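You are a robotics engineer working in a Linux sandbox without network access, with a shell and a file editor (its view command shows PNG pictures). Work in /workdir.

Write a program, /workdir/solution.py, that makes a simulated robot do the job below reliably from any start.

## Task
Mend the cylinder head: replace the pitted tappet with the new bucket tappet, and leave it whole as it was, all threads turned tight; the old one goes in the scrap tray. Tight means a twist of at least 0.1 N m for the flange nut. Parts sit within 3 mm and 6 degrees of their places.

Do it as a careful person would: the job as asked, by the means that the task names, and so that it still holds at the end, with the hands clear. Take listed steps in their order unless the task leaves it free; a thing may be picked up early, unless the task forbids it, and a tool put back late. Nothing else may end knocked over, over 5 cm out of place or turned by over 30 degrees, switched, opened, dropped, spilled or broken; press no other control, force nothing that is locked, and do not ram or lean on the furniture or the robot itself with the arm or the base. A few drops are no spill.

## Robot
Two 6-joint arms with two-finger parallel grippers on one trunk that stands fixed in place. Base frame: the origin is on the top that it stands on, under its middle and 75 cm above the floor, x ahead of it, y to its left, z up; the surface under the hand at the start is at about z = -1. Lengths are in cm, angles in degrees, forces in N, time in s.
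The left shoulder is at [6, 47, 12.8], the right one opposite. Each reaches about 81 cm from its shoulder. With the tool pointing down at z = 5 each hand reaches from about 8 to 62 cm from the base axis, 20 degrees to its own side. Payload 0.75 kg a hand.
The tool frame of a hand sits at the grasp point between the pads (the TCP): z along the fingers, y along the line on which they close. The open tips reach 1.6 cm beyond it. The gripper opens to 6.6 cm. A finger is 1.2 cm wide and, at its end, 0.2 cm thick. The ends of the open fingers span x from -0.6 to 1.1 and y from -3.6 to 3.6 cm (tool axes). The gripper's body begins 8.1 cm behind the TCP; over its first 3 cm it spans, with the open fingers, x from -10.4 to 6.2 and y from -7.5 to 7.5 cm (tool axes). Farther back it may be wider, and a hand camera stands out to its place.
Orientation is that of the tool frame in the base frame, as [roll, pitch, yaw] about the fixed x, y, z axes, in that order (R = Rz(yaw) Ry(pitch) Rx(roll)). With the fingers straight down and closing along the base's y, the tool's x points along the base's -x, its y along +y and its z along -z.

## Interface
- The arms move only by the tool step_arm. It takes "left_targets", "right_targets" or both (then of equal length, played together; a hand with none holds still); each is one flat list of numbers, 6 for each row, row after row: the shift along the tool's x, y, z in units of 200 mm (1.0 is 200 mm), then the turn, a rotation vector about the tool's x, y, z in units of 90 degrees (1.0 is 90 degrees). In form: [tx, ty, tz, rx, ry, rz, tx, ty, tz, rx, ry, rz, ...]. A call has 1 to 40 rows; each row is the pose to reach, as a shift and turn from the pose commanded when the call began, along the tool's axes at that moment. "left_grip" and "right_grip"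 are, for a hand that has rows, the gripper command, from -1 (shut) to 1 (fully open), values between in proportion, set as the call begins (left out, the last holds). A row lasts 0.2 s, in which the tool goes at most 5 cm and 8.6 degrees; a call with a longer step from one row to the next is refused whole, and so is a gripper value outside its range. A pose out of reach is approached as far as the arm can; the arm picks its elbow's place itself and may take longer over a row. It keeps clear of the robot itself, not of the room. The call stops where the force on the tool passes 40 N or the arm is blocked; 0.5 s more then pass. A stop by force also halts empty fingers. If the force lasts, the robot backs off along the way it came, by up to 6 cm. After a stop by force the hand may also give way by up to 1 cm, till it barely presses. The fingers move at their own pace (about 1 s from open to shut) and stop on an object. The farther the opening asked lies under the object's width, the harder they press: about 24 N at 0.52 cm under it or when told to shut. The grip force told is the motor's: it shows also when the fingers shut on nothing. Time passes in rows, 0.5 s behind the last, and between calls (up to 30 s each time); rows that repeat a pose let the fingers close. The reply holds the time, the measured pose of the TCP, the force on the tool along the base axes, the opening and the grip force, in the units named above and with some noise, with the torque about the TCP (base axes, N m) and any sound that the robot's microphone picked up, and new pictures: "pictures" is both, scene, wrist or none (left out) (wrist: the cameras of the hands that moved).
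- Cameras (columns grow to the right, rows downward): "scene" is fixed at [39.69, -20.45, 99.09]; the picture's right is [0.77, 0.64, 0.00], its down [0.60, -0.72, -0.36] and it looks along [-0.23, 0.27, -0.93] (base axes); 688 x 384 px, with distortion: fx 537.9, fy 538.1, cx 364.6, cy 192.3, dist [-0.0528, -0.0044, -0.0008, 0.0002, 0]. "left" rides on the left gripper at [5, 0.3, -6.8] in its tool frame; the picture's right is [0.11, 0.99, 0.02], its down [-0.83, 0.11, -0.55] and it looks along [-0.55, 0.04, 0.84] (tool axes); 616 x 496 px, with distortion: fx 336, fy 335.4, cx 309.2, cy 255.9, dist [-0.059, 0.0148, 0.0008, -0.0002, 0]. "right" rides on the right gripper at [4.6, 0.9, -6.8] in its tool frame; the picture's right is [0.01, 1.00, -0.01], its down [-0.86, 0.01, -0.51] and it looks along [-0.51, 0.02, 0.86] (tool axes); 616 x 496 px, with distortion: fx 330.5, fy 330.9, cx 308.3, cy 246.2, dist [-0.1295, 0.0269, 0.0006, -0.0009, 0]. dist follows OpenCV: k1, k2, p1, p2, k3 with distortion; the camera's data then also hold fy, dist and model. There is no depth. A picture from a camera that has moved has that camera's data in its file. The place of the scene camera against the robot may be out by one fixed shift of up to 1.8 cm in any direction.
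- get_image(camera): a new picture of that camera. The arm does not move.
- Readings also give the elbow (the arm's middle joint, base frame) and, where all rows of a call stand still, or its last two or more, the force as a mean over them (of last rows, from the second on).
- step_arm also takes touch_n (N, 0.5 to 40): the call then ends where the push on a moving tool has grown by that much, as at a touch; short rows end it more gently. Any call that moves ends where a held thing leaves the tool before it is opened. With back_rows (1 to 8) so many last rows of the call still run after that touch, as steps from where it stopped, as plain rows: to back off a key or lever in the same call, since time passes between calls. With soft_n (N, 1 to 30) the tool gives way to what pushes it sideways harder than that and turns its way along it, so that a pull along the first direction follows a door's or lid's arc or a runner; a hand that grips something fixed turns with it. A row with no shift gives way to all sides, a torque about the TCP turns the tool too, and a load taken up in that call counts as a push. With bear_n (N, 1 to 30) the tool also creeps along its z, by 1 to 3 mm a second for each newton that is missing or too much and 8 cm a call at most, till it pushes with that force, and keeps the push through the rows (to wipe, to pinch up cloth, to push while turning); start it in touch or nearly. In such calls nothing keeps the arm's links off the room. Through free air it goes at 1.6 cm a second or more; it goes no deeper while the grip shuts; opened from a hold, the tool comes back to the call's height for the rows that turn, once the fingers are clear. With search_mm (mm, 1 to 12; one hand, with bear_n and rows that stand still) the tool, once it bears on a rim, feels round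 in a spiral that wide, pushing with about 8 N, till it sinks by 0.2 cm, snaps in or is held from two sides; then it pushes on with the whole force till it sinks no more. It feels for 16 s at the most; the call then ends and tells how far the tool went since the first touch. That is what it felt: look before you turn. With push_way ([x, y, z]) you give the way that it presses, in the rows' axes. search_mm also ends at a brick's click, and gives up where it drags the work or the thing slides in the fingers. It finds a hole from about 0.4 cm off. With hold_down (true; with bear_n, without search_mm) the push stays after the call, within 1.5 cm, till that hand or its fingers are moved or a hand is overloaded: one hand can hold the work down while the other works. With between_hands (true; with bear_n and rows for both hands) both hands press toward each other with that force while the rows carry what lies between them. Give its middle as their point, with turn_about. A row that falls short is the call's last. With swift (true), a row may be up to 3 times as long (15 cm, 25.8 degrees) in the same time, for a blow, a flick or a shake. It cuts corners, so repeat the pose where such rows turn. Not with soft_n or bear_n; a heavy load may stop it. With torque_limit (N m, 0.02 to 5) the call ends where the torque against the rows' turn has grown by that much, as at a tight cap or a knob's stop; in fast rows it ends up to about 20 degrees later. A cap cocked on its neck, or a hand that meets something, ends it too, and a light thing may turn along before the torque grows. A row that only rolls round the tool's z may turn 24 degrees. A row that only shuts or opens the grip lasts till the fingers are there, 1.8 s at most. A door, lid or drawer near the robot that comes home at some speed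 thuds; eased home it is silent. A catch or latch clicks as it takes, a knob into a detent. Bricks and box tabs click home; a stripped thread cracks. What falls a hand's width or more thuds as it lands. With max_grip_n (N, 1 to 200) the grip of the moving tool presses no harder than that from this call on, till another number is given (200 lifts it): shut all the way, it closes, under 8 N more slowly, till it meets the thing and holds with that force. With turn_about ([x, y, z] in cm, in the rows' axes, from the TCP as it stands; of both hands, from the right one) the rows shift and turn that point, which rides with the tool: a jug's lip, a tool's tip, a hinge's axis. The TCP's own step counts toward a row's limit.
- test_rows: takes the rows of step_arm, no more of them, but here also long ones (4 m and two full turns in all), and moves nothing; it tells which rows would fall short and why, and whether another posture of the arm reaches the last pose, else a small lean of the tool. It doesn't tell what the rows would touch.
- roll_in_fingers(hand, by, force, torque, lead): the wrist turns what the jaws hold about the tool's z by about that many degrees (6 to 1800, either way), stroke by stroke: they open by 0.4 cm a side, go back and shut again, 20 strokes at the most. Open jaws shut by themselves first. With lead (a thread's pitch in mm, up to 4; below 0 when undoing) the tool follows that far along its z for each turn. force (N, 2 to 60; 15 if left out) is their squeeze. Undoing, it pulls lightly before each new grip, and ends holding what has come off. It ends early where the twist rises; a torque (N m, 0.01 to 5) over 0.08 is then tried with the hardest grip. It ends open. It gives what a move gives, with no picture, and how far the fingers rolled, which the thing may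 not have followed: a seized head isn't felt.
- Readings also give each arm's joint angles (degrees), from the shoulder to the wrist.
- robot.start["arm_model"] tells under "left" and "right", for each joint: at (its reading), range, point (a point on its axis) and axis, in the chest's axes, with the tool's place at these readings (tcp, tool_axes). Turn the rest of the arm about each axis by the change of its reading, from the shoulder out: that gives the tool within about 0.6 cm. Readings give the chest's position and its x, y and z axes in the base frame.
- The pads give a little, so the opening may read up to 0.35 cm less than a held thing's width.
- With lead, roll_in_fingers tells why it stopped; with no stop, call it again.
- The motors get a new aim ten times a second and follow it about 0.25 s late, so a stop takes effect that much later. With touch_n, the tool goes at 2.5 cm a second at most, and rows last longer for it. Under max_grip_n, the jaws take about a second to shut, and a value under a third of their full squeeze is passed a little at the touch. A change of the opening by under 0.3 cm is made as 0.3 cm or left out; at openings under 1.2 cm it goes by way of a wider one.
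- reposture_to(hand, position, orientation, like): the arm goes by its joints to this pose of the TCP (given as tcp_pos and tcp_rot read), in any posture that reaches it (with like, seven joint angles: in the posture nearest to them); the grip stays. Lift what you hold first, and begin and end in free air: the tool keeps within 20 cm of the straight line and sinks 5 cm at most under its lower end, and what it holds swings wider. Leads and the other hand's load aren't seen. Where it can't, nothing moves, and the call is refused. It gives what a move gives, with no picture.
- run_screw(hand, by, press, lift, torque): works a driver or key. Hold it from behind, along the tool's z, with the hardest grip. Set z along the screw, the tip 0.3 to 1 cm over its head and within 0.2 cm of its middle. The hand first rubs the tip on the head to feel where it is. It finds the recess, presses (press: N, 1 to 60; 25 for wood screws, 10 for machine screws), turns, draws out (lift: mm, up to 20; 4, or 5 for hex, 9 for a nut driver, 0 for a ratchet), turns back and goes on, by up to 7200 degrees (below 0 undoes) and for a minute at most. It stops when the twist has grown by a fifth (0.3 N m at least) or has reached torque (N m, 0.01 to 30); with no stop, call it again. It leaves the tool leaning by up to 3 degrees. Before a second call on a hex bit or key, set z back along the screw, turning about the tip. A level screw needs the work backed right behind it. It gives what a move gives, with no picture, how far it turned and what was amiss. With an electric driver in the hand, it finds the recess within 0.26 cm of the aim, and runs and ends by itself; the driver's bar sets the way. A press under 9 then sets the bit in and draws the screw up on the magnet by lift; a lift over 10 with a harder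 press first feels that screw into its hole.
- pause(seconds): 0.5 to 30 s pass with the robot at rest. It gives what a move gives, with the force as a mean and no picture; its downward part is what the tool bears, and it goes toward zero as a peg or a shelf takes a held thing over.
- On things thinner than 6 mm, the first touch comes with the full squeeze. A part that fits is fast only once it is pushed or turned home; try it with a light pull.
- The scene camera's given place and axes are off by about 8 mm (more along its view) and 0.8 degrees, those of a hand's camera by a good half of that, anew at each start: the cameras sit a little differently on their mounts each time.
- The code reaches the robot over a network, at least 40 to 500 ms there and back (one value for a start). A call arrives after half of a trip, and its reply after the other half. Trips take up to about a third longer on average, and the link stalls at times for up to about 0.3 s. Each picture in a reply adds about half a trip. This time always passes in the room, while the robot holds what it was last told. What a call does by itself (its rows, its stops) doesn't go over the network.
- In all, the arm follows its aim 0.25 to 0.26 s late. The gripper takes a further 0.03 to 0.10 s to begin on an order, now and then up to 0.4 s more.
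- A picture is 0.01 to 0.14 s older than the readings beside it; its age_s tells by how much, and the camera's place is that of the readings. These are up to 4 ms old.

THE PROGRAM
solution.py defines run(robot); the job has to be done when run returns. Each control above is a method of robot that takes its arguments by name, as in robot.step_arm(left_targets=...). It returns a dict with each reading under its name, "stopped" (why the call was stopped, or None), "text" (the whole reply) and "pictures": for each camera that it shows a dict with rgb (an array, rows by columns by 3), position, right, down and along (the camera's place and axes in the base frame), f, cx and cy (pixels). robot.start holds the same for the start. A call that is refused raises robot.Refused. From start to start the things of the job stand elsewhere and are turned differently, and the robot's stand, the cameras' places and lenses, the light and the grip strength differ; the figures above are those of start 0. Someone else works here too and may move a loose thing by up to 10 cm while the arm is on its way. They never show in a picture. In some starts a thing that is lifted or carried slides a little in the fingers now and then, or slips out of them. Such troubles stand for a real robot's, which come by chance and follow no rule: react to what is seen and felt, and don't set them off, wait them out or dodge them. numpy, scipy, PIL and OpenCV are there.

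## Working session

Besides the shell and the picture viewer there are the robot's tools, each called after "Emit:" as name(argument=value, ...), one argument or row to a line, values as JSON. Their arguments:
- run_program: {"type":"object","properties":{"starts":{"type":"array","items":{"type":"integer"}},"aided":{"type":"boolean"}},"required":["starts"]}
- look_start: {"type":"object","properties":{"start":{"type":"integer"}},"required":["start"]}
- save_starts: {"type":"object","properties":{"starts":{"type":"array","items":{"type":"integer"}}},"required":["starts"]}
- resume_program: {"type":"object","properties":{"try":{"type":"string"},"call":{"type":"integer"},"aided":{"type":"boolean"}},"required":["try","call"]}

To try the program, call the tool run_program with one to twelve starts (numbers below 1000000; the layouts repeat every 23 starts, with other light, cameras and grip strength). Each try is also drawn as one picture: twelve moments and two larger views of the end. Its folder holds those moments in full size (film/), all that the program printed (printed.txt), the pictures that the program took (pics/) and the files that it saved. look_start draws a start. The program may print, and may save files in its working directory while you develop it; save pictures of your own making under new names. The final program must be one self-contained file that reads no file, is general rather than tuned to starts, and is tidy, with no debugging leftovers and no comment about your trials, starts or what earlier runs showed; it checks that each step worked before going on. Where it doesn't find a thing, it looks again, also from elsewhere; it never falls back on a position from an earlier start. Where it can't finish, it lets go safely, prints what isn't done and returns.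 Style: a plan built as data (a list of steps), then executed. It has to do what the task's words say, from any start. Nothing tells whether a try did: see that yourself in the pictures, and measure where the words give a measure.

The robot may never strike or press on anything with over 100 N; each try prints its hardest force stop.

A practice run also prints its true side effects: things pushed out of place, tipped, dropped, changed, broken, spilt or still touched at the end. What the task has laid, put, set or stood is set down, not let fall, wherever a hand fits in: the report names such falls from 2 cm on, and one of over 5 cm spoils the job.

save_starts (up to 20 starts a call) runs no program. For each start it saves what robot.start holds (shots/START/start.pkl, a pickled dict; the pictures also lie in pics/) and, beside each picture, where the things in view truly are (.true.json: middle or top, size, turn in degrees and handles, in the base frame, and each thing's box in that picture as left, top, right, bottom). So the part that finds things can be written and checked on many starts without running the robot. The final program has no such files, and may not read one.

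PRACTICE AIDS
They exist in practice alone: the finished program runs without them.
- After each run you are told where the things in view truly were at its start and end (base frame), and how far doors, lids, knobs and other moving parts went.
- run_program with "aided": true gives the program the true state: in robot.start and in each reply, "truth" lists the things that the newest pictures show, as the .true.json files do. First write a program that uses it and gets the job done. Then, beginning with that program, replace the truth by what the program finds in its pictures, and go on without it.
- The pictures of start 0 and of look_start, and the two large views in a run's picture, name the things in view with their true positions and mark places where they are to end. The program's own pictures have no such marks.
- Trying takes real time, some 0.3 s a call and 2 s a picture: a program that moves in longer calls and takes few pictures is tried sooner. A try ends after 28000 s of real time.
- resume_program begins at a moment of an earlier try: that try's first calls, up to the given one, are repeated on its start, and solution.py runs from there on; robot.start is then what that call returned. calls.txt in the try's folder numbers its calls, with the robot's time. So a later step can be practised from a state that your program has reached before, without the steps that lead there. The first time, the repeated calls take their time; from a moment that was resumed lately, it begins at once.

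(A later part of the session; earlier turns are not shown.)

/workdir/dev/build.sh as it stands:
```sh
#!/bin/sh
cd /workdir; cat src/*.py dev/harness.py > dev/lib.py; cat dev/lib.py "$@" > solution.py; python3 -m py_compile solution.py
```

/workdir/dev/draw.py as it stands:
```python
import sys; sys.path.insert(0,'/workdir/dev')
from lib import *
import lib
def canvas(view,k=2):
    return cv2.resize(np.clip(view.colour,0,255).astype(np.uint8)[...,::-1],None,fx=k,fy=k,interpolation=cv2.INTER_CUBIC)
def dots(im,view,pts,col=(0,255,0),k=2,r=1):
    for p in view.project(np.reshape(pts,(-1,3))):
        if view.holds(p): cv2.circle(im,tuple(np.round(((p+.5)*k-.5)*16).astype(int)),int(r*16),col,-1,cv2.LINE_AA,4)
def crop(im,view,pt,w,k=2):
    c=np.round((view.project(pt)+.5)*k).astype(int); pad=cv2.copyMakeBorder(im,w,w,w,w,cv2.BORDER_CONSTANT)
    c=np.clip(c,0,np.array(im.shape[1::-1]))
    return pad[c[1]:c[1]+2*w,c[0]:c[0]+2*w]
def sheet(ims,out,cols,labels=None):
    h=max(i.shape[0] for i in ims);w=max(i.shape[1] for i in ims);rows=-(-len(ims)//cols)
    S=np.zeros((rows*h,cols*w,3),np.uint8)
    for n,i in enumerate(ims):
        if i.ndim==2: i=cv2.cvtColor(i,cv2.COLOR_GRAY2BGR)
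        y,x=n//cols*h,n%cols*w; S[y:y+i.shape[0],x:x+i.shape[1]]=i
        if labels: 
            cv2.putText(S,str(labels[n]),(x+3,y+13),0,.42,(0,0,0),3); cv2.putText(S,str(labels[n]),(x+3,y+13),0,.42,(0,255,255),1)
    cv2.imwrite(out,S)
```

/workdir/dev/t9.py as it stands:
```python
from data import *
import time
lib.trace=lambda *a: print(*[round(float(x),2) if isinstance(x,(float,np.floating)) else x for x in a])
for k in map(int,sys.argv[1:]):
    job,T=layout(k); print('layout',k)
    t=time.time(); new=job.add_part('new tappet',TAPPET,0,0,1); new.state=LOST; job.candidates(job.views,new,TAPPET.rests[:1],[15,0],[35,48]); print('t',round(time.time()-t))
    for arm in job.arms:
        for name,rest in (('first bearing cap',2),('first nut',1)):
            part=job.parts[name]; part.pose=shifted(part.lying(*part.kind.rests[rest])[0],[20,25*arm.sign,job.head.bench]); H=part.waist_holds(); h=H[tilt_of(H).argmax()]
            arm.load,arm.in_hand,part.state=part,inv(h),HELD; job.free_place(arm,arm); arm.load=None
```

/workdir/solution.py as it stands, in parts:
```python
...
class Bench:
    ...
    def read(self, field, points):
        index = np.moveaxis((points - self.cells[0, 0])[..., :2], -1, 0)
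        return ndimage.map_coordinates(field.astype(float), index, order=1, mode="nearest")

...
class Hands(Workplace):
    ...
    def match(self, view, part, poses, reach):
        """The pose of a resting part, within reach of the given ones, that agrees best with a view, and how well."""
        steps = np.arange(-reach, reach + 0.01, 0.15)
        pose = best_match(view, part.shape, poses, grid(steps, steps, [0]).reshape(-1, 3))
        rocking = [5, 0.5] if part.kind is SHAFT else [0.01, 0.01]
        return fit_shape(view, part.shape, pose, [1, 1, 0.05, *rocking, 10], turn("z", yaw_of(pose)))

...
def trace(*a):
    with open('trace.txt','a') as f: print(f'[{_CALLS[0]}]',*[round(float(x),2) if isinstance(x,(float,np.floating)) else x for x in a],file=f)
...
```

```bash
cd /workdir; cat src/80_steps.py
```

```text
# ---------------------------------------------------------------------------------------------------- the nuts

PITCH, FREE_RISE = 0.125, 0.73
TIGHT = 0.13


class NutTurner:
    """A hand that turns one nut on its stud, stroke by stroke; way is 1 to undo it and -1 to do it up."""
    LONG, SHORT = 120, 60

    def __init__(self, hands, nut, way):
        self.hands, self.nut, self.way = hands, nut, way
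        self.arm = hands.nearest_arm(nut.home[:3, 3])
        self.rise = self.top = FREE_RISE * nut.size
        self.yaw = self.stroke_start(hands.head.yaw + 90)

    def stroke_start(self, flats):
        """The tool's yaw on the nut's flats from which a stroke stays clear of the wrist's limit and of the mast."""
        middle = -10 * self.arm.sign - self.way * self.LONG / 2
        return middle + wrap(flats - middle, 60)

    def on_nut(self, above=0.0):
        rise = np.clip(self.rise, 0, self.top)
        return frame(self.nut.home[:3, 3] + (rise + above + TIP - NUT.depth) * UP, down(self.yaw))

    def gauge(self):
        """See how high the nut sits on its stud and how it is turned."""
        nut, view = self.nut, self.hands.look(self.arm)
        shifts = grid([0], [-0.14, -0.07, 0, 0.07, 0.14], np.arange(-0.1, 1.1, 0.1)).reshape(-1, 3)
        pose = best_match(view, nut.shape, [nut.home @ frame(axes=turn("z", yaw)) for yaw in range(0, 60, 6)],
                          shifts @ turn("z", self.arm.yaw).T)
        pose, score = fit_shape(view, nut.shape, pose, [0.02, 0.1, 0.5, 0.5, 0.5, 10], turn("z", self.arm.yaw))
        trace_part("  gauge", self.hands, view, nut, pose, "score", score)
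        if score < Hands.CLEAR_MATCH - 0.05:
            nut.state = LOST
            raise Trouble(f"the {nut.name} is not seen on its stud")
        nut.pose = frame([*nut.home[:2, 3], pose[2, 3]], turn("z", yaw_of(pose)))
        return pose[2, 3] - nut.home[2, 3]

    def engage(self):
        """Bring the open fingers down beside the nut's flats."""
        self.hands.travel(self.arm, self.on_nut(2.0), NUT.opening, True)
        self.rise = float(np.clip(self.gauge(), 0, self.top))
        self.yaw = self.stroke_start(yaw_of(self.nut.pose))
        self.arm.settle(self.on_nut(1.4), 0.12, 0.3)
        self.arm.move(self.on_nut(), 0.4)

    def check_grip(self):
        if self.arm.opening < 0.7 * NUT.width:
            self.hands.let_go(self.arm, self.nut)
            raise Trouble(f"the fingers came off the {self.nut.name}")

    def stroke(self, firm):
        """Go back to the flats, grip and turn; tells whether the twist ended it.

        A firm stroke is short and slow, with the nut in the middle of the pads, which lies beside the tool's axis.
        """
        arm, degrees = self.arm, self.way * (self.SHORT if firm else self.LONG)
        if abs(self.yaw - arm.yaw) > 3 or arm.opening < 2:
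            arm.spin(self.yaw - arm.yaw, grip=NUT.opening)
        goal = shifted(self.on_nut(), -0.25 * firm * down(self.yaw + degrees / 3)[:, 0])
        arm.settle(goal, 0.13 if firm else 0.22, 0.18, 4)
        self.rise += PITCH * degrees / 360
        options = {"torque_limit": TIGHT} if self.way < 0 else {}
        reply = arm.spin(degrees, (self.on_nut() - goal)[2, 3], 6 if firm else 23.9, grip=0, **options)
        trace("  stroke", firm, arm.position - goal[:3, 3], "rise", self.rise, "turned", arm.yaw - self.yaw, "open", arm.opening, "T", arm.reading("torque")[2], (reply["stopped"] or "")[25:60])
        self.check_grip()
        if reply["stopped"]:
            self.yaw = self.stroke_start(arm.yaw)
        return "torque grew" in (reply["stopped"] or "")

    def comes_off(self):
        """Pull lightly, a little at a time; tells whether the nut follows till it is clear of its stud."""
        arm, held = self.arm, self.arm.pose
        for aim in np.arange(0.45, 2.0, 0.45):
            arm.move(shifted(held, aim * UP), 0.3, pressing=True)
            risen = arm.position[2] - held[2, 3]
            trace("  lift test", aim, risen, self.rise, arm.push)
            self.check_grip()
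            if risen > 1.0:
                return True
            if aim - risen > (0.25 if arm.push < -12 else 0.9):
                break
        arm.move(held)
        return False

    def undo(self):
        arm, nut = self.arm, self.nut
        self.engage()
        for count in range(30):
            self.stroke(firm=count == 0)
            held = arm.pose
            if self.rise > self.top - 0.06 and self.comes_off():
                nut.pose = arm.pose @ inv(held) @ frame(nut.home[:3, 3] + self.top * UP, turn("z", yaw_of(held)))
                self.hands.note_load(arm, nut)
                return
        self.hands.let_go(arm, nut)
        raise Trouble(f"the {nut.name} does not come off")

    def start(self):
        """Set the held nut on its stud and turn it, till a pull shows that the thread has taken it."""
        arm, nut = self.arm, self.nut
        for attempt in range(7):
            pose = nut.home @ frame(axes=turn("z", self.yaw - yaw_of(nut.home @ inv(arm.in_hand))))
            self.hands.hover(arm, pose, 0.07)
            self.hands.press(arm, shifted(pose @ inv(arm.in_hand), (self.top + 0.25) * UP), 0.15)
            if norm((nut.pose - pose)[:2, 3]) > 0.11 + 0.03 * attempt:
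                continue
            arm.spin(-self.LONG, -PITCH * self.LONG / 360, 12)
            if not self.comes_off():
                arm.load, nut.pose, nut.state = None, nut.home, FITTED
                self.rise -= PITCH * self.LONG / 360
                return
        raise Trouble(f"the {nut.name} does not go onto its thread")

    def do_up(self):
        """Turn the nut until the twist rises; gives the number of strokes that this took."""
        for count in range(1, 45):
            if self.stroke(firm=self.rise < 0.15) and self.rise < 0.4:
                return count
        self.hands.let_go(self.arm, self.nut)
        raise Trouble(f"the {self.nut.name} does not get tight")

    def wring(self):
        """Go on by a degree or two at a time, till the wrist holds a twist that is well above tight."""
        for _ in range(8):
            self.arm.spin(-1.5)
            trace("  wring", self.arm.yaw, self.arm.reading("torque")[2], self.arm.opening, self.arm.reading("contact_force"))
            self.check_grip()
            if self.arm.reading("torque")[2] > 2 * TIGHT:
                return

    def leave(self):
        self.hands.let_go(self.arm, self.nut)
        if self.gauge() > 0.22:
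            raise Trouble(f"the {self.nut.name} is not down on its cap")


# ---------------------------------------------------------------------------------------------------- the repair

NUTS = ["first nut", "second nut", "third nut", "fourth nut"]
CAPS = ["first bearing cap", "second bearing cap"]


class Repair(Hands):
    """The steps of the repair. Each can be tried again from wherever it broke off."""

    def add_part(self, name, kind, *place):
        self.parts[name] = Part(name, kind, self.head.size, frame(self.head.at(*place), self.head.axes))
        return self.parts[name]

    def flange_seen(self, head):
        flange = Shape(head.size).prism(1.86 * circle(24)[:, ::-1] - [15.77, 0, 0], [1.25, 0, 0], 0.3)
        pose, steps = frame(head.at(0, 0, AXIS_HEIGHT), head.axes), [-0.2, 0, 0.2]
        return sum(edge_scores(view, view.edge_maps(2), flange, pose, grid(steps, steps, [0]).reshape(-1, 3)).max() ** 2
                   for view in self.views)

    def survey(self):
        self.views, self.calibration = [], None
        for arm in self.arms:
            self.calibrate(arm)
        self.head = max((Head(self.head.position, self.head.yaw - half, self.head.size) for half in (0, 180)),
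                        key=self.flange_seen)
        self.bench = Bench(self.head, self.views)
        for name, place in zip(NUTS, product(BEARINGS, (-STUD_SPAN, STUD_SPAN))):
            self.add_part(name, NUT, *place, NUT_TOP)
        for name, bearing_x in zip(CAPS, BEARINGS):
            self.add_part(name, CAP, bearing_x, 0, CAP_TOP)
        self.add_part("camshaft", SHAFT, 0, 0, AXIS_HEIGHT)
        trace_survey(self)

    def find_spare(self, name):
        if name not in self.parts:
            new = self.add_part(name, TAPPET, 0, 0, TAPPET_TOP)
            new.home, new.state = None, LOST
            any(self.recognise(new, spot) for spot in self.candidates(self.views, new, TAPPET.rests[:1], [15, 0], [35, 48])[:4])
        self.locate(name)

    def locate(self, name):
        part = self.parts[name]
        if part.state == LOST:
            self.find(part)
        self.set_right(part)
        return part

    def take_off(self, name):
        part = self.locate(name)
        arm = self.nearest_arm(part.home[:3, 3])
        if part.state == FITTED and part.kind is NUT:
            NutTurner(self, part, 1).undo()
        elif part.state in (FITTED, UNSEATED):
            self.take_out(part, arm)
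        if part.state == HELD:
            self.park(self.holder(part), arm)

    def spot_pitted(self, name):
        """The pitted tappet is the one with a rusty top."""
        rust, looks = np.zeros(len(SEATS)), 0
        for along in (-4, 4, 0, -8, 8):
            view = self.look_at(self.nearest_arm(self.head.position), self.head.at(along, 0, TAPPET_TOP), 20)
            if view is None:
                continue
            pixels = view.project(self.head.at(np.array([1.15 * circle(16) + [seat, 0, TAPPET_TOP] for seat in SEATS])))
            warmth = view.sample(pixels, np.ascontiguousarray(self.bench.tints(view).real)) * view.shows(pixels)
            rust, looks = np.maximum(rust, np.percentile(warmth, 60, axis=1)), looks + 1
            trace("  rust", rust)
            if looks > 1 and rust.max() > np.sort(rust)[-2] + 0.12:
                self.add_part(name, TAPPET, SEATS[rust.argmax()], 0, TAPPET_TOP)
                return
        raise Trouble("no tappet looks pitted")

    def look_for_tray(self, arms):
        """Find the tray where it last was, or around that place; False if these arms see it nowhere."""
        middle = self.head.at(0, 0, -DECK_HEIGHT) if self.bench.tray is None else self.bench.tray
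        for point in middle + AROUND:
            view = self.look_at(min(arms, key=lambda arm: norm(arm.base - point)), point, 25)
            seen = view and self.bench.find_tray([view])
            trace("  tray", point, seen)
            if seen is not None:
                self.bench.tray = seen
                return True
        return False

    def tray_pose(self, arm):
        """The pose in which the held part is best stood in the tray; None if that is out of the arm's reach."""
        shifts, turns = np.r_[np.zeros((1, 3)), circle(6)], range(0, 360, 15)
        poses = np.array([arm.load.laid(self.bench.tray + shift, turn("z", yaw) @ self.landing(arm))
                          for shift in shifts for yaw in turns])
        extra = 0.1 * norm(shifts, axis=1).repeat(len(turns))
        cost, index = self.cheapest(arm, poses @ inv(arm.in_hand), TAPPET.opening, extra)
        trace(" tray_pose", arm.side, self.bench.tray, cost)
        return poses[index] if cost < (2.0 if arm is self.nearest_arm(self.bench.tray) else 0.9) else None

    def draw_out(self, name):
        old = self.parts[name]
        if old.state == LOST:
            with suppress(Trouble):
                self.find(old)
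        if old.state in (FITTED, UNSEATED):
            self.take_out(old, self.nearest_arm(old.position if self.bench.tray is None else self.bench.tray))

    def scrap(self, name):
        old = self.parts[name]
        if self.bench.tray is None and not self.look_for_tray([self.holder(old)] if old.state == HELD else self.arms):
            raise Trouble("the scrap tray was not found")
        for _ in range(7):
            if old.state == LOST:
                self.find(old)
            if old.state == LOOSE and self.bench.in_tray(carry(old.pose, old.waist), 5.5):
                return
            before = self.bench.tray
            arm = self.take_anyhow(old, self.nearest_arm(before))
            if self.tray_pose(arm) is None or not self.look_for_tray([arm]):
                self.park(arm, self.nearest_arm(before))
            elif norm(self.bench.tray - before) < 2 and self.tray_pose(arm) is not None:
                self.check_hold(arm)
                self.set_down(arm, self.tray_pose(arm))
        raise Trouble(f"the {name} did not get into the tray")

    def put_back(self, name, aside=np.zeros(3)):
        part = self.locate(name)
        if part.state == UNSEATED:
            self.take_out(part, self.busy)
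        if part.state != FITTED:
            self.seat(self.take_for_fitting(part, self.arms), aside)
        if part.state != FITTED:
            raise Trouble(f"the {name} does not sit in its place")

    def fit_tappet(self, name, old_name):
        home = self.parts[name].home = self.parts[old_name].home
        gap = min((self.head.local(home[:3, 3])[0] - bearing_x for bearing_x in BEARINGS), key=abs)
        self.put_back(name, 0.3 * np.sign(gap) * self.head.axes[:, 0])

    def screw_on(self, name):
        """A nut that is found at the very top of its stud may not be in the thread, and is set on anew."""
        nut = self.locate(name)
        turner = NutTurner(self, nut, -1)
        if nut.state == FITTED:
            turner.engage()
            if turner.rise > turner.top - 0.15:
                NutTurner(self, nut, 1).undo()
        if nut.state != FITTED:
            self.take_for_fitting(nut, [turner.arm])
            turner.start()
        turner.do_up()
        turner.leave()

    def tighten(self, name):
        """A tight nut resists a fresh grip on its flats from the first stroke on."""
        turner = NutTurner(self, self.locate(name), -1)
        turner.engage()
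        turner.rise = 0.0
        strokes = turner.do_up()
        turner.wring()
        turner.leave()
        if strokes > 1:
            raise Trouble(f"the {name} still turns")

    def withdraw(self):
        if self.busy:
            self.travel(self.busy, self.home(self.busy), look=True)

    def break_off(self):
        """Set down what a hand still holds, on a free place or else right where it is, and take the hands clear."""
        for arm in self.arms:
            with suppress(*MISHAPS):
                if arm.load:
                    self.park(arm, arm)
            with suppress(*MISHAPS):
                if arm.load:
                    arm.move(frame(self.bench.floor(arm.position) + TIP * UP, arm.pose[:3, :3]), 1.0, touch_n=15)
                    self.let_go(arm, arm.load)
        with suppress(*MISHAPS):
            self.withdraw()


@dataclass(frozen=True)
class Step:
    title: str
    action: object
    names: tuple = ()
    blocking: bool = True  # whether the later steps cannot be done without it

    def __str__(self):
        return self.title.format(*self.names)


def for_each(names, title, action, blocking=True):
    return [Step(title, action, (name,), blocking) for name in names]


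PLAN = [
    Step("look over the bench", Repair.survey),
    Step("find the {}", Repair.find_spare, ("new tappet",)),
    *for_each(NUTS + CAPS + ["camshaft"], "take the {} off and lay it aside", Repair.take_off),
    Step("find the {}", Repair.spot_pitted, ("pitted tappet",)),
    Step("draw the {} out of its seat", Repair.draw_out, ("pitted tappet",)),
    Step("put the {} in the scrap tray", Repair.scrap, ("pitted tappet",), blocking=False),
    Step("fit the {} in place of the {}", Repair.fit_tappet, ("new tappet", "pitted tappet")),
    *for_each(["camshaft"] + CAPS, "put the {} back", Repair.put_back),
    *for_each(NUTS, "screw the {} on", Repair.screw_on, blocking=False),
    *for_each(NUTS, "turn the {} tight", Repair.tighten, blocking=False),
    Step("take the hands clear", Repair.withdraw),
]


def perform(repair, step, tries=8):
    """Try a step until it works; gives what went wrong the last time if it never does."""
    mishap = None
    for _ in range(tries):
        try:
            trace("STEP", step)
            step.action(repair, *step.names)
            return None
        except MISHAPS as error:
            trace("TROUBLE", error if isinstance(error, Trouble) else "CRASH " + traceback.format_exc())
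            mishap = error
    return mishap


def run(robot):
    repair = Repair(robot)
    trace_job(repair)
    undone = []
    for index, step in enumerate(PLAN):
        mishap = perform(repair, step)
        if mishap:
            repair.break_off()
            undone.append(f"{step} ({mishap})")
            if step.blocking:
                undone += map(str, PLAN[index + 1:-1])
                break
    print(f"Not done: {'; '.join(undone)}." if undone else "The head is mended.")
```

```bash
cd /workdir; sh dev/build.sh; cat dev/data.py; cd dev; (timeout 560 python3 t9.py 0 1 2 3 4 5 6 7 8 9 10 11 > /tmp/t9a.txt 2>&1 &) ; timeout 560 python3 t9.py 12 13 14 15 16 17 18 19 20 21 22 > /tmp/t9b.txt 2>&1; sleep 5; cat /tmp/t9a.txt /tmp/t9b.txt | cut -c1-130
```

```text
from draw import *
import glob, json
def fixup(job):
    for v in job.views:
        if v.arm: v.covered=finger_mask(v,v.arm.eye)
    return job
def load(k):
    d=glob.glob(f'/workdir/runs/01[78]_start{k}')[0]
    job=fixup(load_state(d+'/state.pkl')); T={}
    for n,name,kw,r in pickle.load(open(d+'/log.pkl','rb')):
        for t in r.get('truth') or []:
            T[(t['name'],tuple(t.get('centre') or t.get('top')))]=t
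    return job,list(T.values())
def picture(path):
    j=json.load(open(path[:-4]+'.json')); j['rgb']=cv2.imread(path)[...,::-1]; return j
def old_views():
    d='/workdir/runs/015_start0'; job=fixup(load_state(d+'/state_275.pkl'))
    L=[l for l in pickle.load(open(d+'/log.pkl','rb')) if l[2].get('pictures')]
    out={}
    for l,f in zip(L,sorted(glob.glob(d+'/pics/*.png'))):
        side='left' if 'left' in f else 'right'; arm=job.arms[side=='left']
        arm.take(dict(l[3],pictures={side:picture(f)})); v=job.look(arm); v.truth=l[3]['truth']; out[int(f.split('/')[-1][:3])]=v
    return job,out
class Rec: pass
def run_views(d,calls=None):
    """job after survey, {call: view} with .truth,.load,.in_hand,.parts ; job.T maps truth to belief frame"""
    d='/workdir/runs/'+d; job=load_state(d+'/survey.pkl'); L=pickle.load(open(d+'/log.pkl','rb'))
    job.bench.__dict__.setdefault('tray',getattr(job,'tray',None)); job.__dict__.setdefault('stops',[]); lib._LOG[:]=L[:lib._CALLS[0]]; t,s=lib.trace,lib.save_state; lib.trace=lib.save_state=lambda *a:None; lib.trace_survey(job); lib.trace,lib.save_state=t,s
    job.T=lib._TRUE.get('T'); files=[f for f in sorted(glob.glob(d+'/pics/*.png'),key=lambda f:int(f.split('/')[-1].split('_')[0])) if not f.split('/')[-1].startswith('000')]
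    F={l[0]:(f,l[3]) for l,f in zip([l for l in L if l[2].get('pictures')],files)}; out={}
    for c,side,pose,tool,op,eye,load,ih,parts in pickle.load(open(d+'/views.pkl','rb')):
        if calls is not None and not (calls(c,load,parts) if callable(calls) else c in calls): continue
        if c not in F: continue
        v=View(picture(F[c][0])); v.arm=job.arms[side=='left']; v.pose,v.tool,v.opening=pose,tool,op; v.covered=finger_mask(v,eye)
        v.truth,v.load,v.in_hand,v.parts,v.reply=F[c][1].get('truth'),load,ih,parts,F[c][1]; out[c]=v
    return job,out
def pic_of(d,call):
    d='/workdir/runs/'+d; files=[f for f in sorted(glob.glob(d+'/pics/*.png'),key=lambda f:int(f.split('/')[-1].split('_')[0])) if not f.split('/')[-1].startswith('000')]
    C=[int(l.split()[0]) for l in open(d+'/raw.txt') if "'pictures'" in l]
    k=max(i for i,c in enumerate(C) if c<=call); return files[k],C[k]
def layout(k):
    lib.Job=Repair; job,T=load(k); job.parts={}; job.busy=None; job.stops=[]
    for v in job.views: v.head=None
    for a in job.arms: a.load=None; a.base=a.chain.points[1]; a.sign=np.sign(a.base[1])
    views=job.views; c,t=job.calibrate,lib.trace_survey
    job.calibrate=lambda arm:setattr(job,'views',views); lib.trace_survey=lambda j:None; job.survey(); lib.trace_survey=t
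    return job,T
layout 12
  candidate new tappet 3.28 [24.4  -0.   -0.19] 0.0
t 19
 free_place first bearing cap [ 13.18 -25.     0.58] -179.97 tilt 112.0 room 6.14 cost 0.13
 free_place first nut [ 13.57 -27.     1.31] -152.96 tilt 28.0 room 9.13 cost 0.1
 free_place first bearing cap [22.   29.82  0.58] 90.33 tilt 112.0 room 4.52 cost 0.44
 free_place first nut [17.79 18.63  1.31] -92.66 tilt 28.0 room 4.52 cost 0.11
layout 13
  candidate new tappet 7.53 [27.7  -0.6  -0.81] 0.0
t 19
 free_place first bearing cap [ 15.22 -26.99  -0.07] 179.58 tilt 112.0 room 6.34 cost 0.16
 free_place first nut [ 19.59 -23.     0.62] -153.41 tilt 28.0 room 6.79 cost 0.09
 free_place first bearing cap [-0.78 27.   -0.07] 179.68 tilt 112.0 room 3.56 cost 0.3
 free_place first nut [17.8  27.36  0.62] 146.69 tilt 28.0 room 5.58 cost 0.12
layout 14
  candidate new tappet 3.45 [  3.7  -26.4    0.25] 0.0
  candidate new tappet 0.11 [ 21.4  -16.8    0.25] 0.0
  candidate new tappet 0.1 [21.4   3.6   0.25] 0.0
t 21
 free_place first bearing cap [ 30.4  -41.71   1.01] -60.41 tilt 112.0 room 9.7 cost 0.13
 free_place first nut [ 25.57 -39.     1.73] -153.4 tilt 28.0 room 6.35 cost 0.1
 free_place first bearing cap [14.81 21.    1.01] -0.04 tilt 112.0 room 4.28 cost 0.11
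 free_place first nut [21.57 29.    1.73] -153.03 tilt 28.0 room 9.14 cost 0.11
layout 15
  candidate new tappet 2.53 [28.9   1.2  -0.92] 0.0
  candidate new tappet 0.01 [-11.6   19.5   -0.92] 0.0
t 19
 free_place first bearing cap [ 26.   -48.19  -0.16] 90.0 tilt 112.0 room 3.66 cost 0.24
 free_place first nut [ 17.63 -26.79   0.56] 177.01 tilt 28.0 room 5.15 cost 0.09
 free_place first bearing cap [28.4  25.7  -0.16] 60.07 tilt 112.0 room 5.16 cost 0.13
 free_place first nut [23.63 28.79  0.56] -122.92 tilt 28.0 room 4.98 cost 0.12
layout 16
  candidate new tappet 3.14 [  4.9  -29.7   -0.72] 0.0
t 20
 free_place first bearing cap [ 28.71 -58.59   0.05] 29.79 tilt 112.0 room 8.68 cost 0.2
 free_place first nut [ 25.57 -51.     0.77] -153.2 tilt 28.0 room 8.14 cost 0.15
 free_place first bearing cap [22.82 23.    0.05] 0.27 tilt 112.0 room 6.46 cost 0.11
 free_place first nut [21.57 25.    0.77] -152.72 tilt 28.0 room 11.31 cost 0.11
layout 17
  candidate new tappet 3.15 [16.   29.4  -0.41] 0.0
t 20
 free_place first bearing cap [ 22.   -64.22   0.33] 90.17 tilt 112.0 room 6.33 cost 0.36
 free_place first nut [ 15.64 -24.8    1.02] 177.18 tilt 28.0 room 4.17 cost 0.09
 free_place first bearing cap [23.61 26.32  0.33] -119.94 tilt 112.0 room 3.78 cost 0.13
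 free_place first nut [17.59 23.    1.02] -152.93 tilt 28.0 room 3.65 cost 0.11
layout 18
  candidate new tappet 4.62 [31.3  18.3  -0.15] 0.0
  candidate new tappet 0.01 [22.3   6.3  -0.15] 0.0
t 17
 free_place first bearing cap [ -4.82 -23.01   0.62] -179.54 tilt 112.0 room 10.17 cost 0.15
 free_place first nut [ 11.63 -24.79   1.34] 177.48 tilt 28.0 room 8.14 cost 0.11
 free_place first bearing cap [28.   37.82  0.62] 89.97 tilt 112.0 room 3.41 cost 0.19
 free_place first nut [19.63 14.79  1.34] -123.02 tilt 28.0 room 3.14 cost 0.12
layout 19
  candidate new tappet 3.03 [  4.  -12.9  -0.4] 0.0
  candidate new tappet 0.07 [22.   6.3 -0.4] 0.0
t 20
 free_place first bearing cap [ 27.34 -30.6    0.32] 148.87 tilt 112.0 room 7.51 cost 0.13
 free_place first nut [ 19.66 -22.79   1.  ] 175.88 tilt 28.0 room 3.66 cost 0.09
 free_place first bearing cap [21.23 24.99  0.32] -179.53 tilt 112.0 room 9.67 cost 0.1
 free_place first nut [21.6 27.   1. ] -152.52 tilt 28.0 room 10.37 cost 0.1
layout 20
  candidate new tappet 3.11 [  8.8  -33.    -0.98] 0.0
  candidate new tappet 0.11 [22.3   4.8  -0.98] 0.0
t 21
 free_place first bearing cap [ 30.42 -41.71  -0.21] -59.32 tilt 112.0 room 8.1 cost 0.13
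 free_place first nut [ 27.57 -37.01   0.51] -152.31 tilt 28.0 room 3.61 cost 0.09
 free_place first bearing cap [21.18 25.   -0.21] -179.82 tilt 112.0 room 9.97 cost 0.11
 free_place first nut [19.57 15.    0.51] -152.81 tilt 28.0 room 5.14 cost 0.11
layout 21
  candidate new tappet 2.26 [  5.5  -24.    -0.86] 0.0
  candidate new tappet 0.04 [19.9  10.8  -0.86] 0.0
t 17
 free_place first bearing cap [ 29.23 -30.99  -0.13] 179.24 tilt 112.0 room 7.25 cost 0.11
 free_place first nut [ 25.59 -32.99   0.55] -153.74 tilt 28.0 room 4.18 cost 0.1
 free_place first bearing cap [20.39 27.67 -0.13] 60.06 tilt 112.0 room 7.83 cost 0.16
 free_place first nut [11.59 23.    0.55] -152.93 tilt 28.0 room 9.18 cost 0.1
layout 22
  candidate new tappet 2.86 [ -0.2  -23.7   -0.61] 0.0
  candidate new tappet 0.07 [ 18.4  -18.3   -0.61] 0.0
  candidate new tappet 0.01 [20.8   1.8  -0.61] 0.0
t 21
 free_place first bearing cap [ 29.34 -36.6    0.12] 148.89 tilt 112.0 room 7.72 cost 0.11
 free_place first nut [ 25.59 -34.99   0.81] -154.1 tilt 28.0 room 3.31 cost 0.09
 free_place first bearing cap [28.67 33.39  0.12] 30.06 tilt 112.0 room 9.41 cost 0.13
 free_place first nut [21.59 29.    0.81] -152.93 tilt 28.0 room 9.18 cost 0.11
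```

```bash
sleep 20; cat /tmp/t9a.txt | cut -c1-130 | grep -v "first nut"
```

```text
layout 0
  candidate new tappet 4.57 [29.8   6.   -1.11] 0.0
t 21
 free_place first bearing cap [ 26.02 -48.21  -0.37] 88.65 tilt 112.0 room 4.19 cost 0.25
 free_place first bearing cap [24.   23.79 -0.37] 90.3 tilt 112.0 room 5.36 cost 0.19
layout 1
  candidate new tappet 2.17 [ 16.3  -24.9    0.01] 0.0
  candidate new tappet 0.06 [ 21.1  -17.4    0.01] 0.0
  candidate new tappet 0.04 [23.2   3.3   0.01] 0.0
t 19
 free_place first bearing cap [ 27.3  -36.6    0.77] 150.02 tilt 112.0 room 9.69 cost 0.11
 free_place first bearing cap [21.19 25.    0.77] -179.87 tilt 112.0 room 9.65 cost 0.11
layout 2
  candidate new tappet 1.53 [  2.5 -30.   -0.3] 0.0
t 19
 free_place first bearing cap [ 32.66 -39.39   0.42] -30.28 tilt 112.0 room 4.19 cost 0.13
 free_place first bearing cap [22.77 25.    0.42] 0.17 tilt 112.0 room 9.68 cost 0.1
layout 3
  candidate new tappet 0.32 [ -8.6  -35.4   -0.69] 0.0
  candidate new tappet 0.0 [ 31.3  -17.7   -0.69] 0.0
t 18
 free_place first bearing cap [ 29.29 -38.58   0.08] 149.66 tilt 112.0 room 9.55 cost 0.12
 free_place first bearing cap [27.18 30.99  0.08] -179.57 tilt 112.0 room 8.62 cost 0.12
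layout 4
  candidate new tappet 1.54 [  2.2  -27.6    0.01] 0.0
  candidate new tappet 0.08 [23.8   3.6   0.01] 0.0
t 19
 free_place first bearing cap [ 29.6  -44.3    0.77] 119.79 tilt 112.0 room 9.13 cost 0.15
 free_place first bearing cap [21.19 23.    0.77] 179.77 tilt 112.0 room 6.83 cost 0.11
layout 5
  candidate new tappet 3.45 [  5.5  -27.3   -0.06] 0.0
t 22
 free_place first bearing cap [ 33.32 -36.58   0.69] 148.54 tilt 112.0 room 9.58 cost 0.13
 free_place first bearing cap [20.8  21.    0.69] -0.22 tilt 112.0 room 4.59 cost 0.1
layout 6
  candidate new tappet 4.82 [ 27.7  -17.4   -0.55] 0.0
  candidate new tappet 0.06 [24.1   2.4  -0.55] 0.0
  candidate new tappet 0.0 [37.   12.9  -0.55] 0.0
t 21
 free_place first bearing cap [ 28.76 -31.02   0.16] -1.17 tilt 112.0 room 8.48 cost 0.09
 free_place first bearing cap [24.76 27.    0.16] 0.25 tilt 112.0 room 9.27 cost 0.11
layout 7
  candidate new tappet 5.32 [28.   -1.5  -0.16] 0.0
  candidate new tappet 0.02 [19.3   8.1  -0.16] 0.0
t 18
 free_place first bearing cap [ 15.23 -24.98   0.57] 178.8 tilt 112.0 room 6.47 cost 0.11
 free_place first bearing cap [19.62 24.33  0.57] -119.89 tilt 112.0 room 2.76 cost 0.27
layout 8
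  candidate new tappet 0.29 [23.8  -1.8  -0.24] 0.0
t 19
 free_place first bearing cap [  5.27 -24.61   0.53] 151.9 tilt 112.0 room 4.75 cost 0.19
 free_place first bearing cap [11.29 22.59  0.53] -149.95 tilt 112.0 room 6.69 cost 0.12
layout 9
  candidate new tappet 3.87 [  5.8  -30.    -0.06] 0.0
  candidate new tappet 0.12 [20.2   5.4  -0.06] 0.0
  candidate new tappet 0.06 [20.5   6.9  -0.06] 0.0
t 19
 free_place first bearing cap [ 32.68 -39.41   0.69] -31.24 tilt 112.0 room 7.01 cost 0.13
 free_place first bearing cap [15.32 22.6   0.69] -149.66 tilt 112.0 room 9.73 cost 0.12
layout 10
  candidate new tappet 1.65 [  6.4  -19.8   -0.29] 0.0
  candidate new tappet 0.24 [21.7   3.3  -0.29] 0.0
  candidate new tappet 0.12 [22.    5.1  -0.29] 0.0
t 18
 free_place first bearing cap [ 29.6  -46.31   0.45] 119.93 tilt 112.0 room 9.66 cost 0.16
 free_place first bearing cap [21.2  25.    0.45] -179.87 tilt 112.0 room 10.07 cost 0.11
layout 11
  candidate new tappet 2.48 [27.1  17.7  -0.11] 0.0
t 16
 free_place first bearing cap [ 13.24 -26.98   0.61] 178.85 tilt 112.0 room 6.42 cost 0.16
 free_place first bearing cap [25.62 24.34  0.61] -119.69 tilt 112.0 room 3.88 cost 0.12
```

```bash
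cd /workdir; cat > dev/final.py <<'EOF'
#!/usr/bin/env python3
"""clean build: src/*.py without trace lines -> final.py (and solution.py with 'go')"""
import glob,re,sys,py_compile,shutil
text=''.join(open(f).read() for f in sorted(glob.glob('/workdir/src/*.py')))
lines=[l for l in text.split('\n') if not re.match(r'\s*trace(_\w+)?\(',l)]
out='\n'.join(lines).rstrip('\n')+'\n'
assert 'trace' not in out
open('/workdir/dev/final_out.py','w').write(out); py_compile.compile('/workdir/dev/final_out.py',doraise=True)
for i,l in enumerate(out.split('\n')):
    if len(l)>120: print('long',i+1,len(l),l.strip()[:60])
if 'go' in sys.argv: shutil.copy('/workdir/dev/final_out.py','/workdir/solution.py')
EOF
python3 dev/final.py; python3 -m pyflakes dev/final_out.py 2>&1 | head; sh dev/build.sh; cat dev/sum.sh
```

```text
long 508 123 @ frame([radius - pull * np.sin(np.pi * part), 0, level], ro
long 968 122 return np.vstack([view.sample(view.project(points[self.shown
long 991 122 return ((tints.real > 0.45) & (np.abs(tints - 0.68) < 0.8 * 
long 1019 122 free = self.shown(ends, view) & (view.sample(view.project(en
long 1047 131 level = np.where(self.head.covers(points), self.head.positio
long 1073 126 rod_distance(points, [0, 0, 10], [-17, 0, 55], 3.3), points[
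long 1139 121 head = spot_head(self.glance(arm, frame([x, y * arm.sign, 26
long 1187 126 return arm.chain.strain(poses) + near ** 2 + barred, 0.4 * u
long 1255 123 """A view of a point from about that far, from above or slan
long 1261 128 extra = 0.3 * (1 - rays[:, 2]) + 2.0 * self.head.hides(point
long 1349 131 evidence = sum(len(part.shape.seen(pose, view)[0]) * (value 
long 1366 125 any(self.recognise(part, spot) for spot in self.candidates([
long 1480 129 arm = self.holder(part) or self.fetch(part, holds, {arm: ext
long 1514 121 + sum(0.0025 * norm(places[:, :2, 3] - near[:2], axis=1) for
long 1585 123 return (between(arm.in_hand[2, :3], -UP) < kind.lean + 9 and
long 1811 128 any(self.recognise(new, spot) for spot in self.candidates(se
python3.13: No module named pyflakes
#!/bin/sh
for d in $(ls -dv /workdir/runs/$1_start*); do echo "== $(basename $d) $(tail -1 $d/trace.txt)"; grep "TROUBLE\|SHORT\|CRASH\|searched\|REFUSED" $d/trace.txt | sed 's/  */ /g' | cut -c1-120 | uniq -f1 -c | sed 's/  */ /g'| head -${2:-8}; grep "passed its limit" $d/raw.txt | cut -d' ' -f1 | tr '\n' ' ' | sed 's/^\(.\)/ force stops at \1/;s/ $/\n/'; done
```

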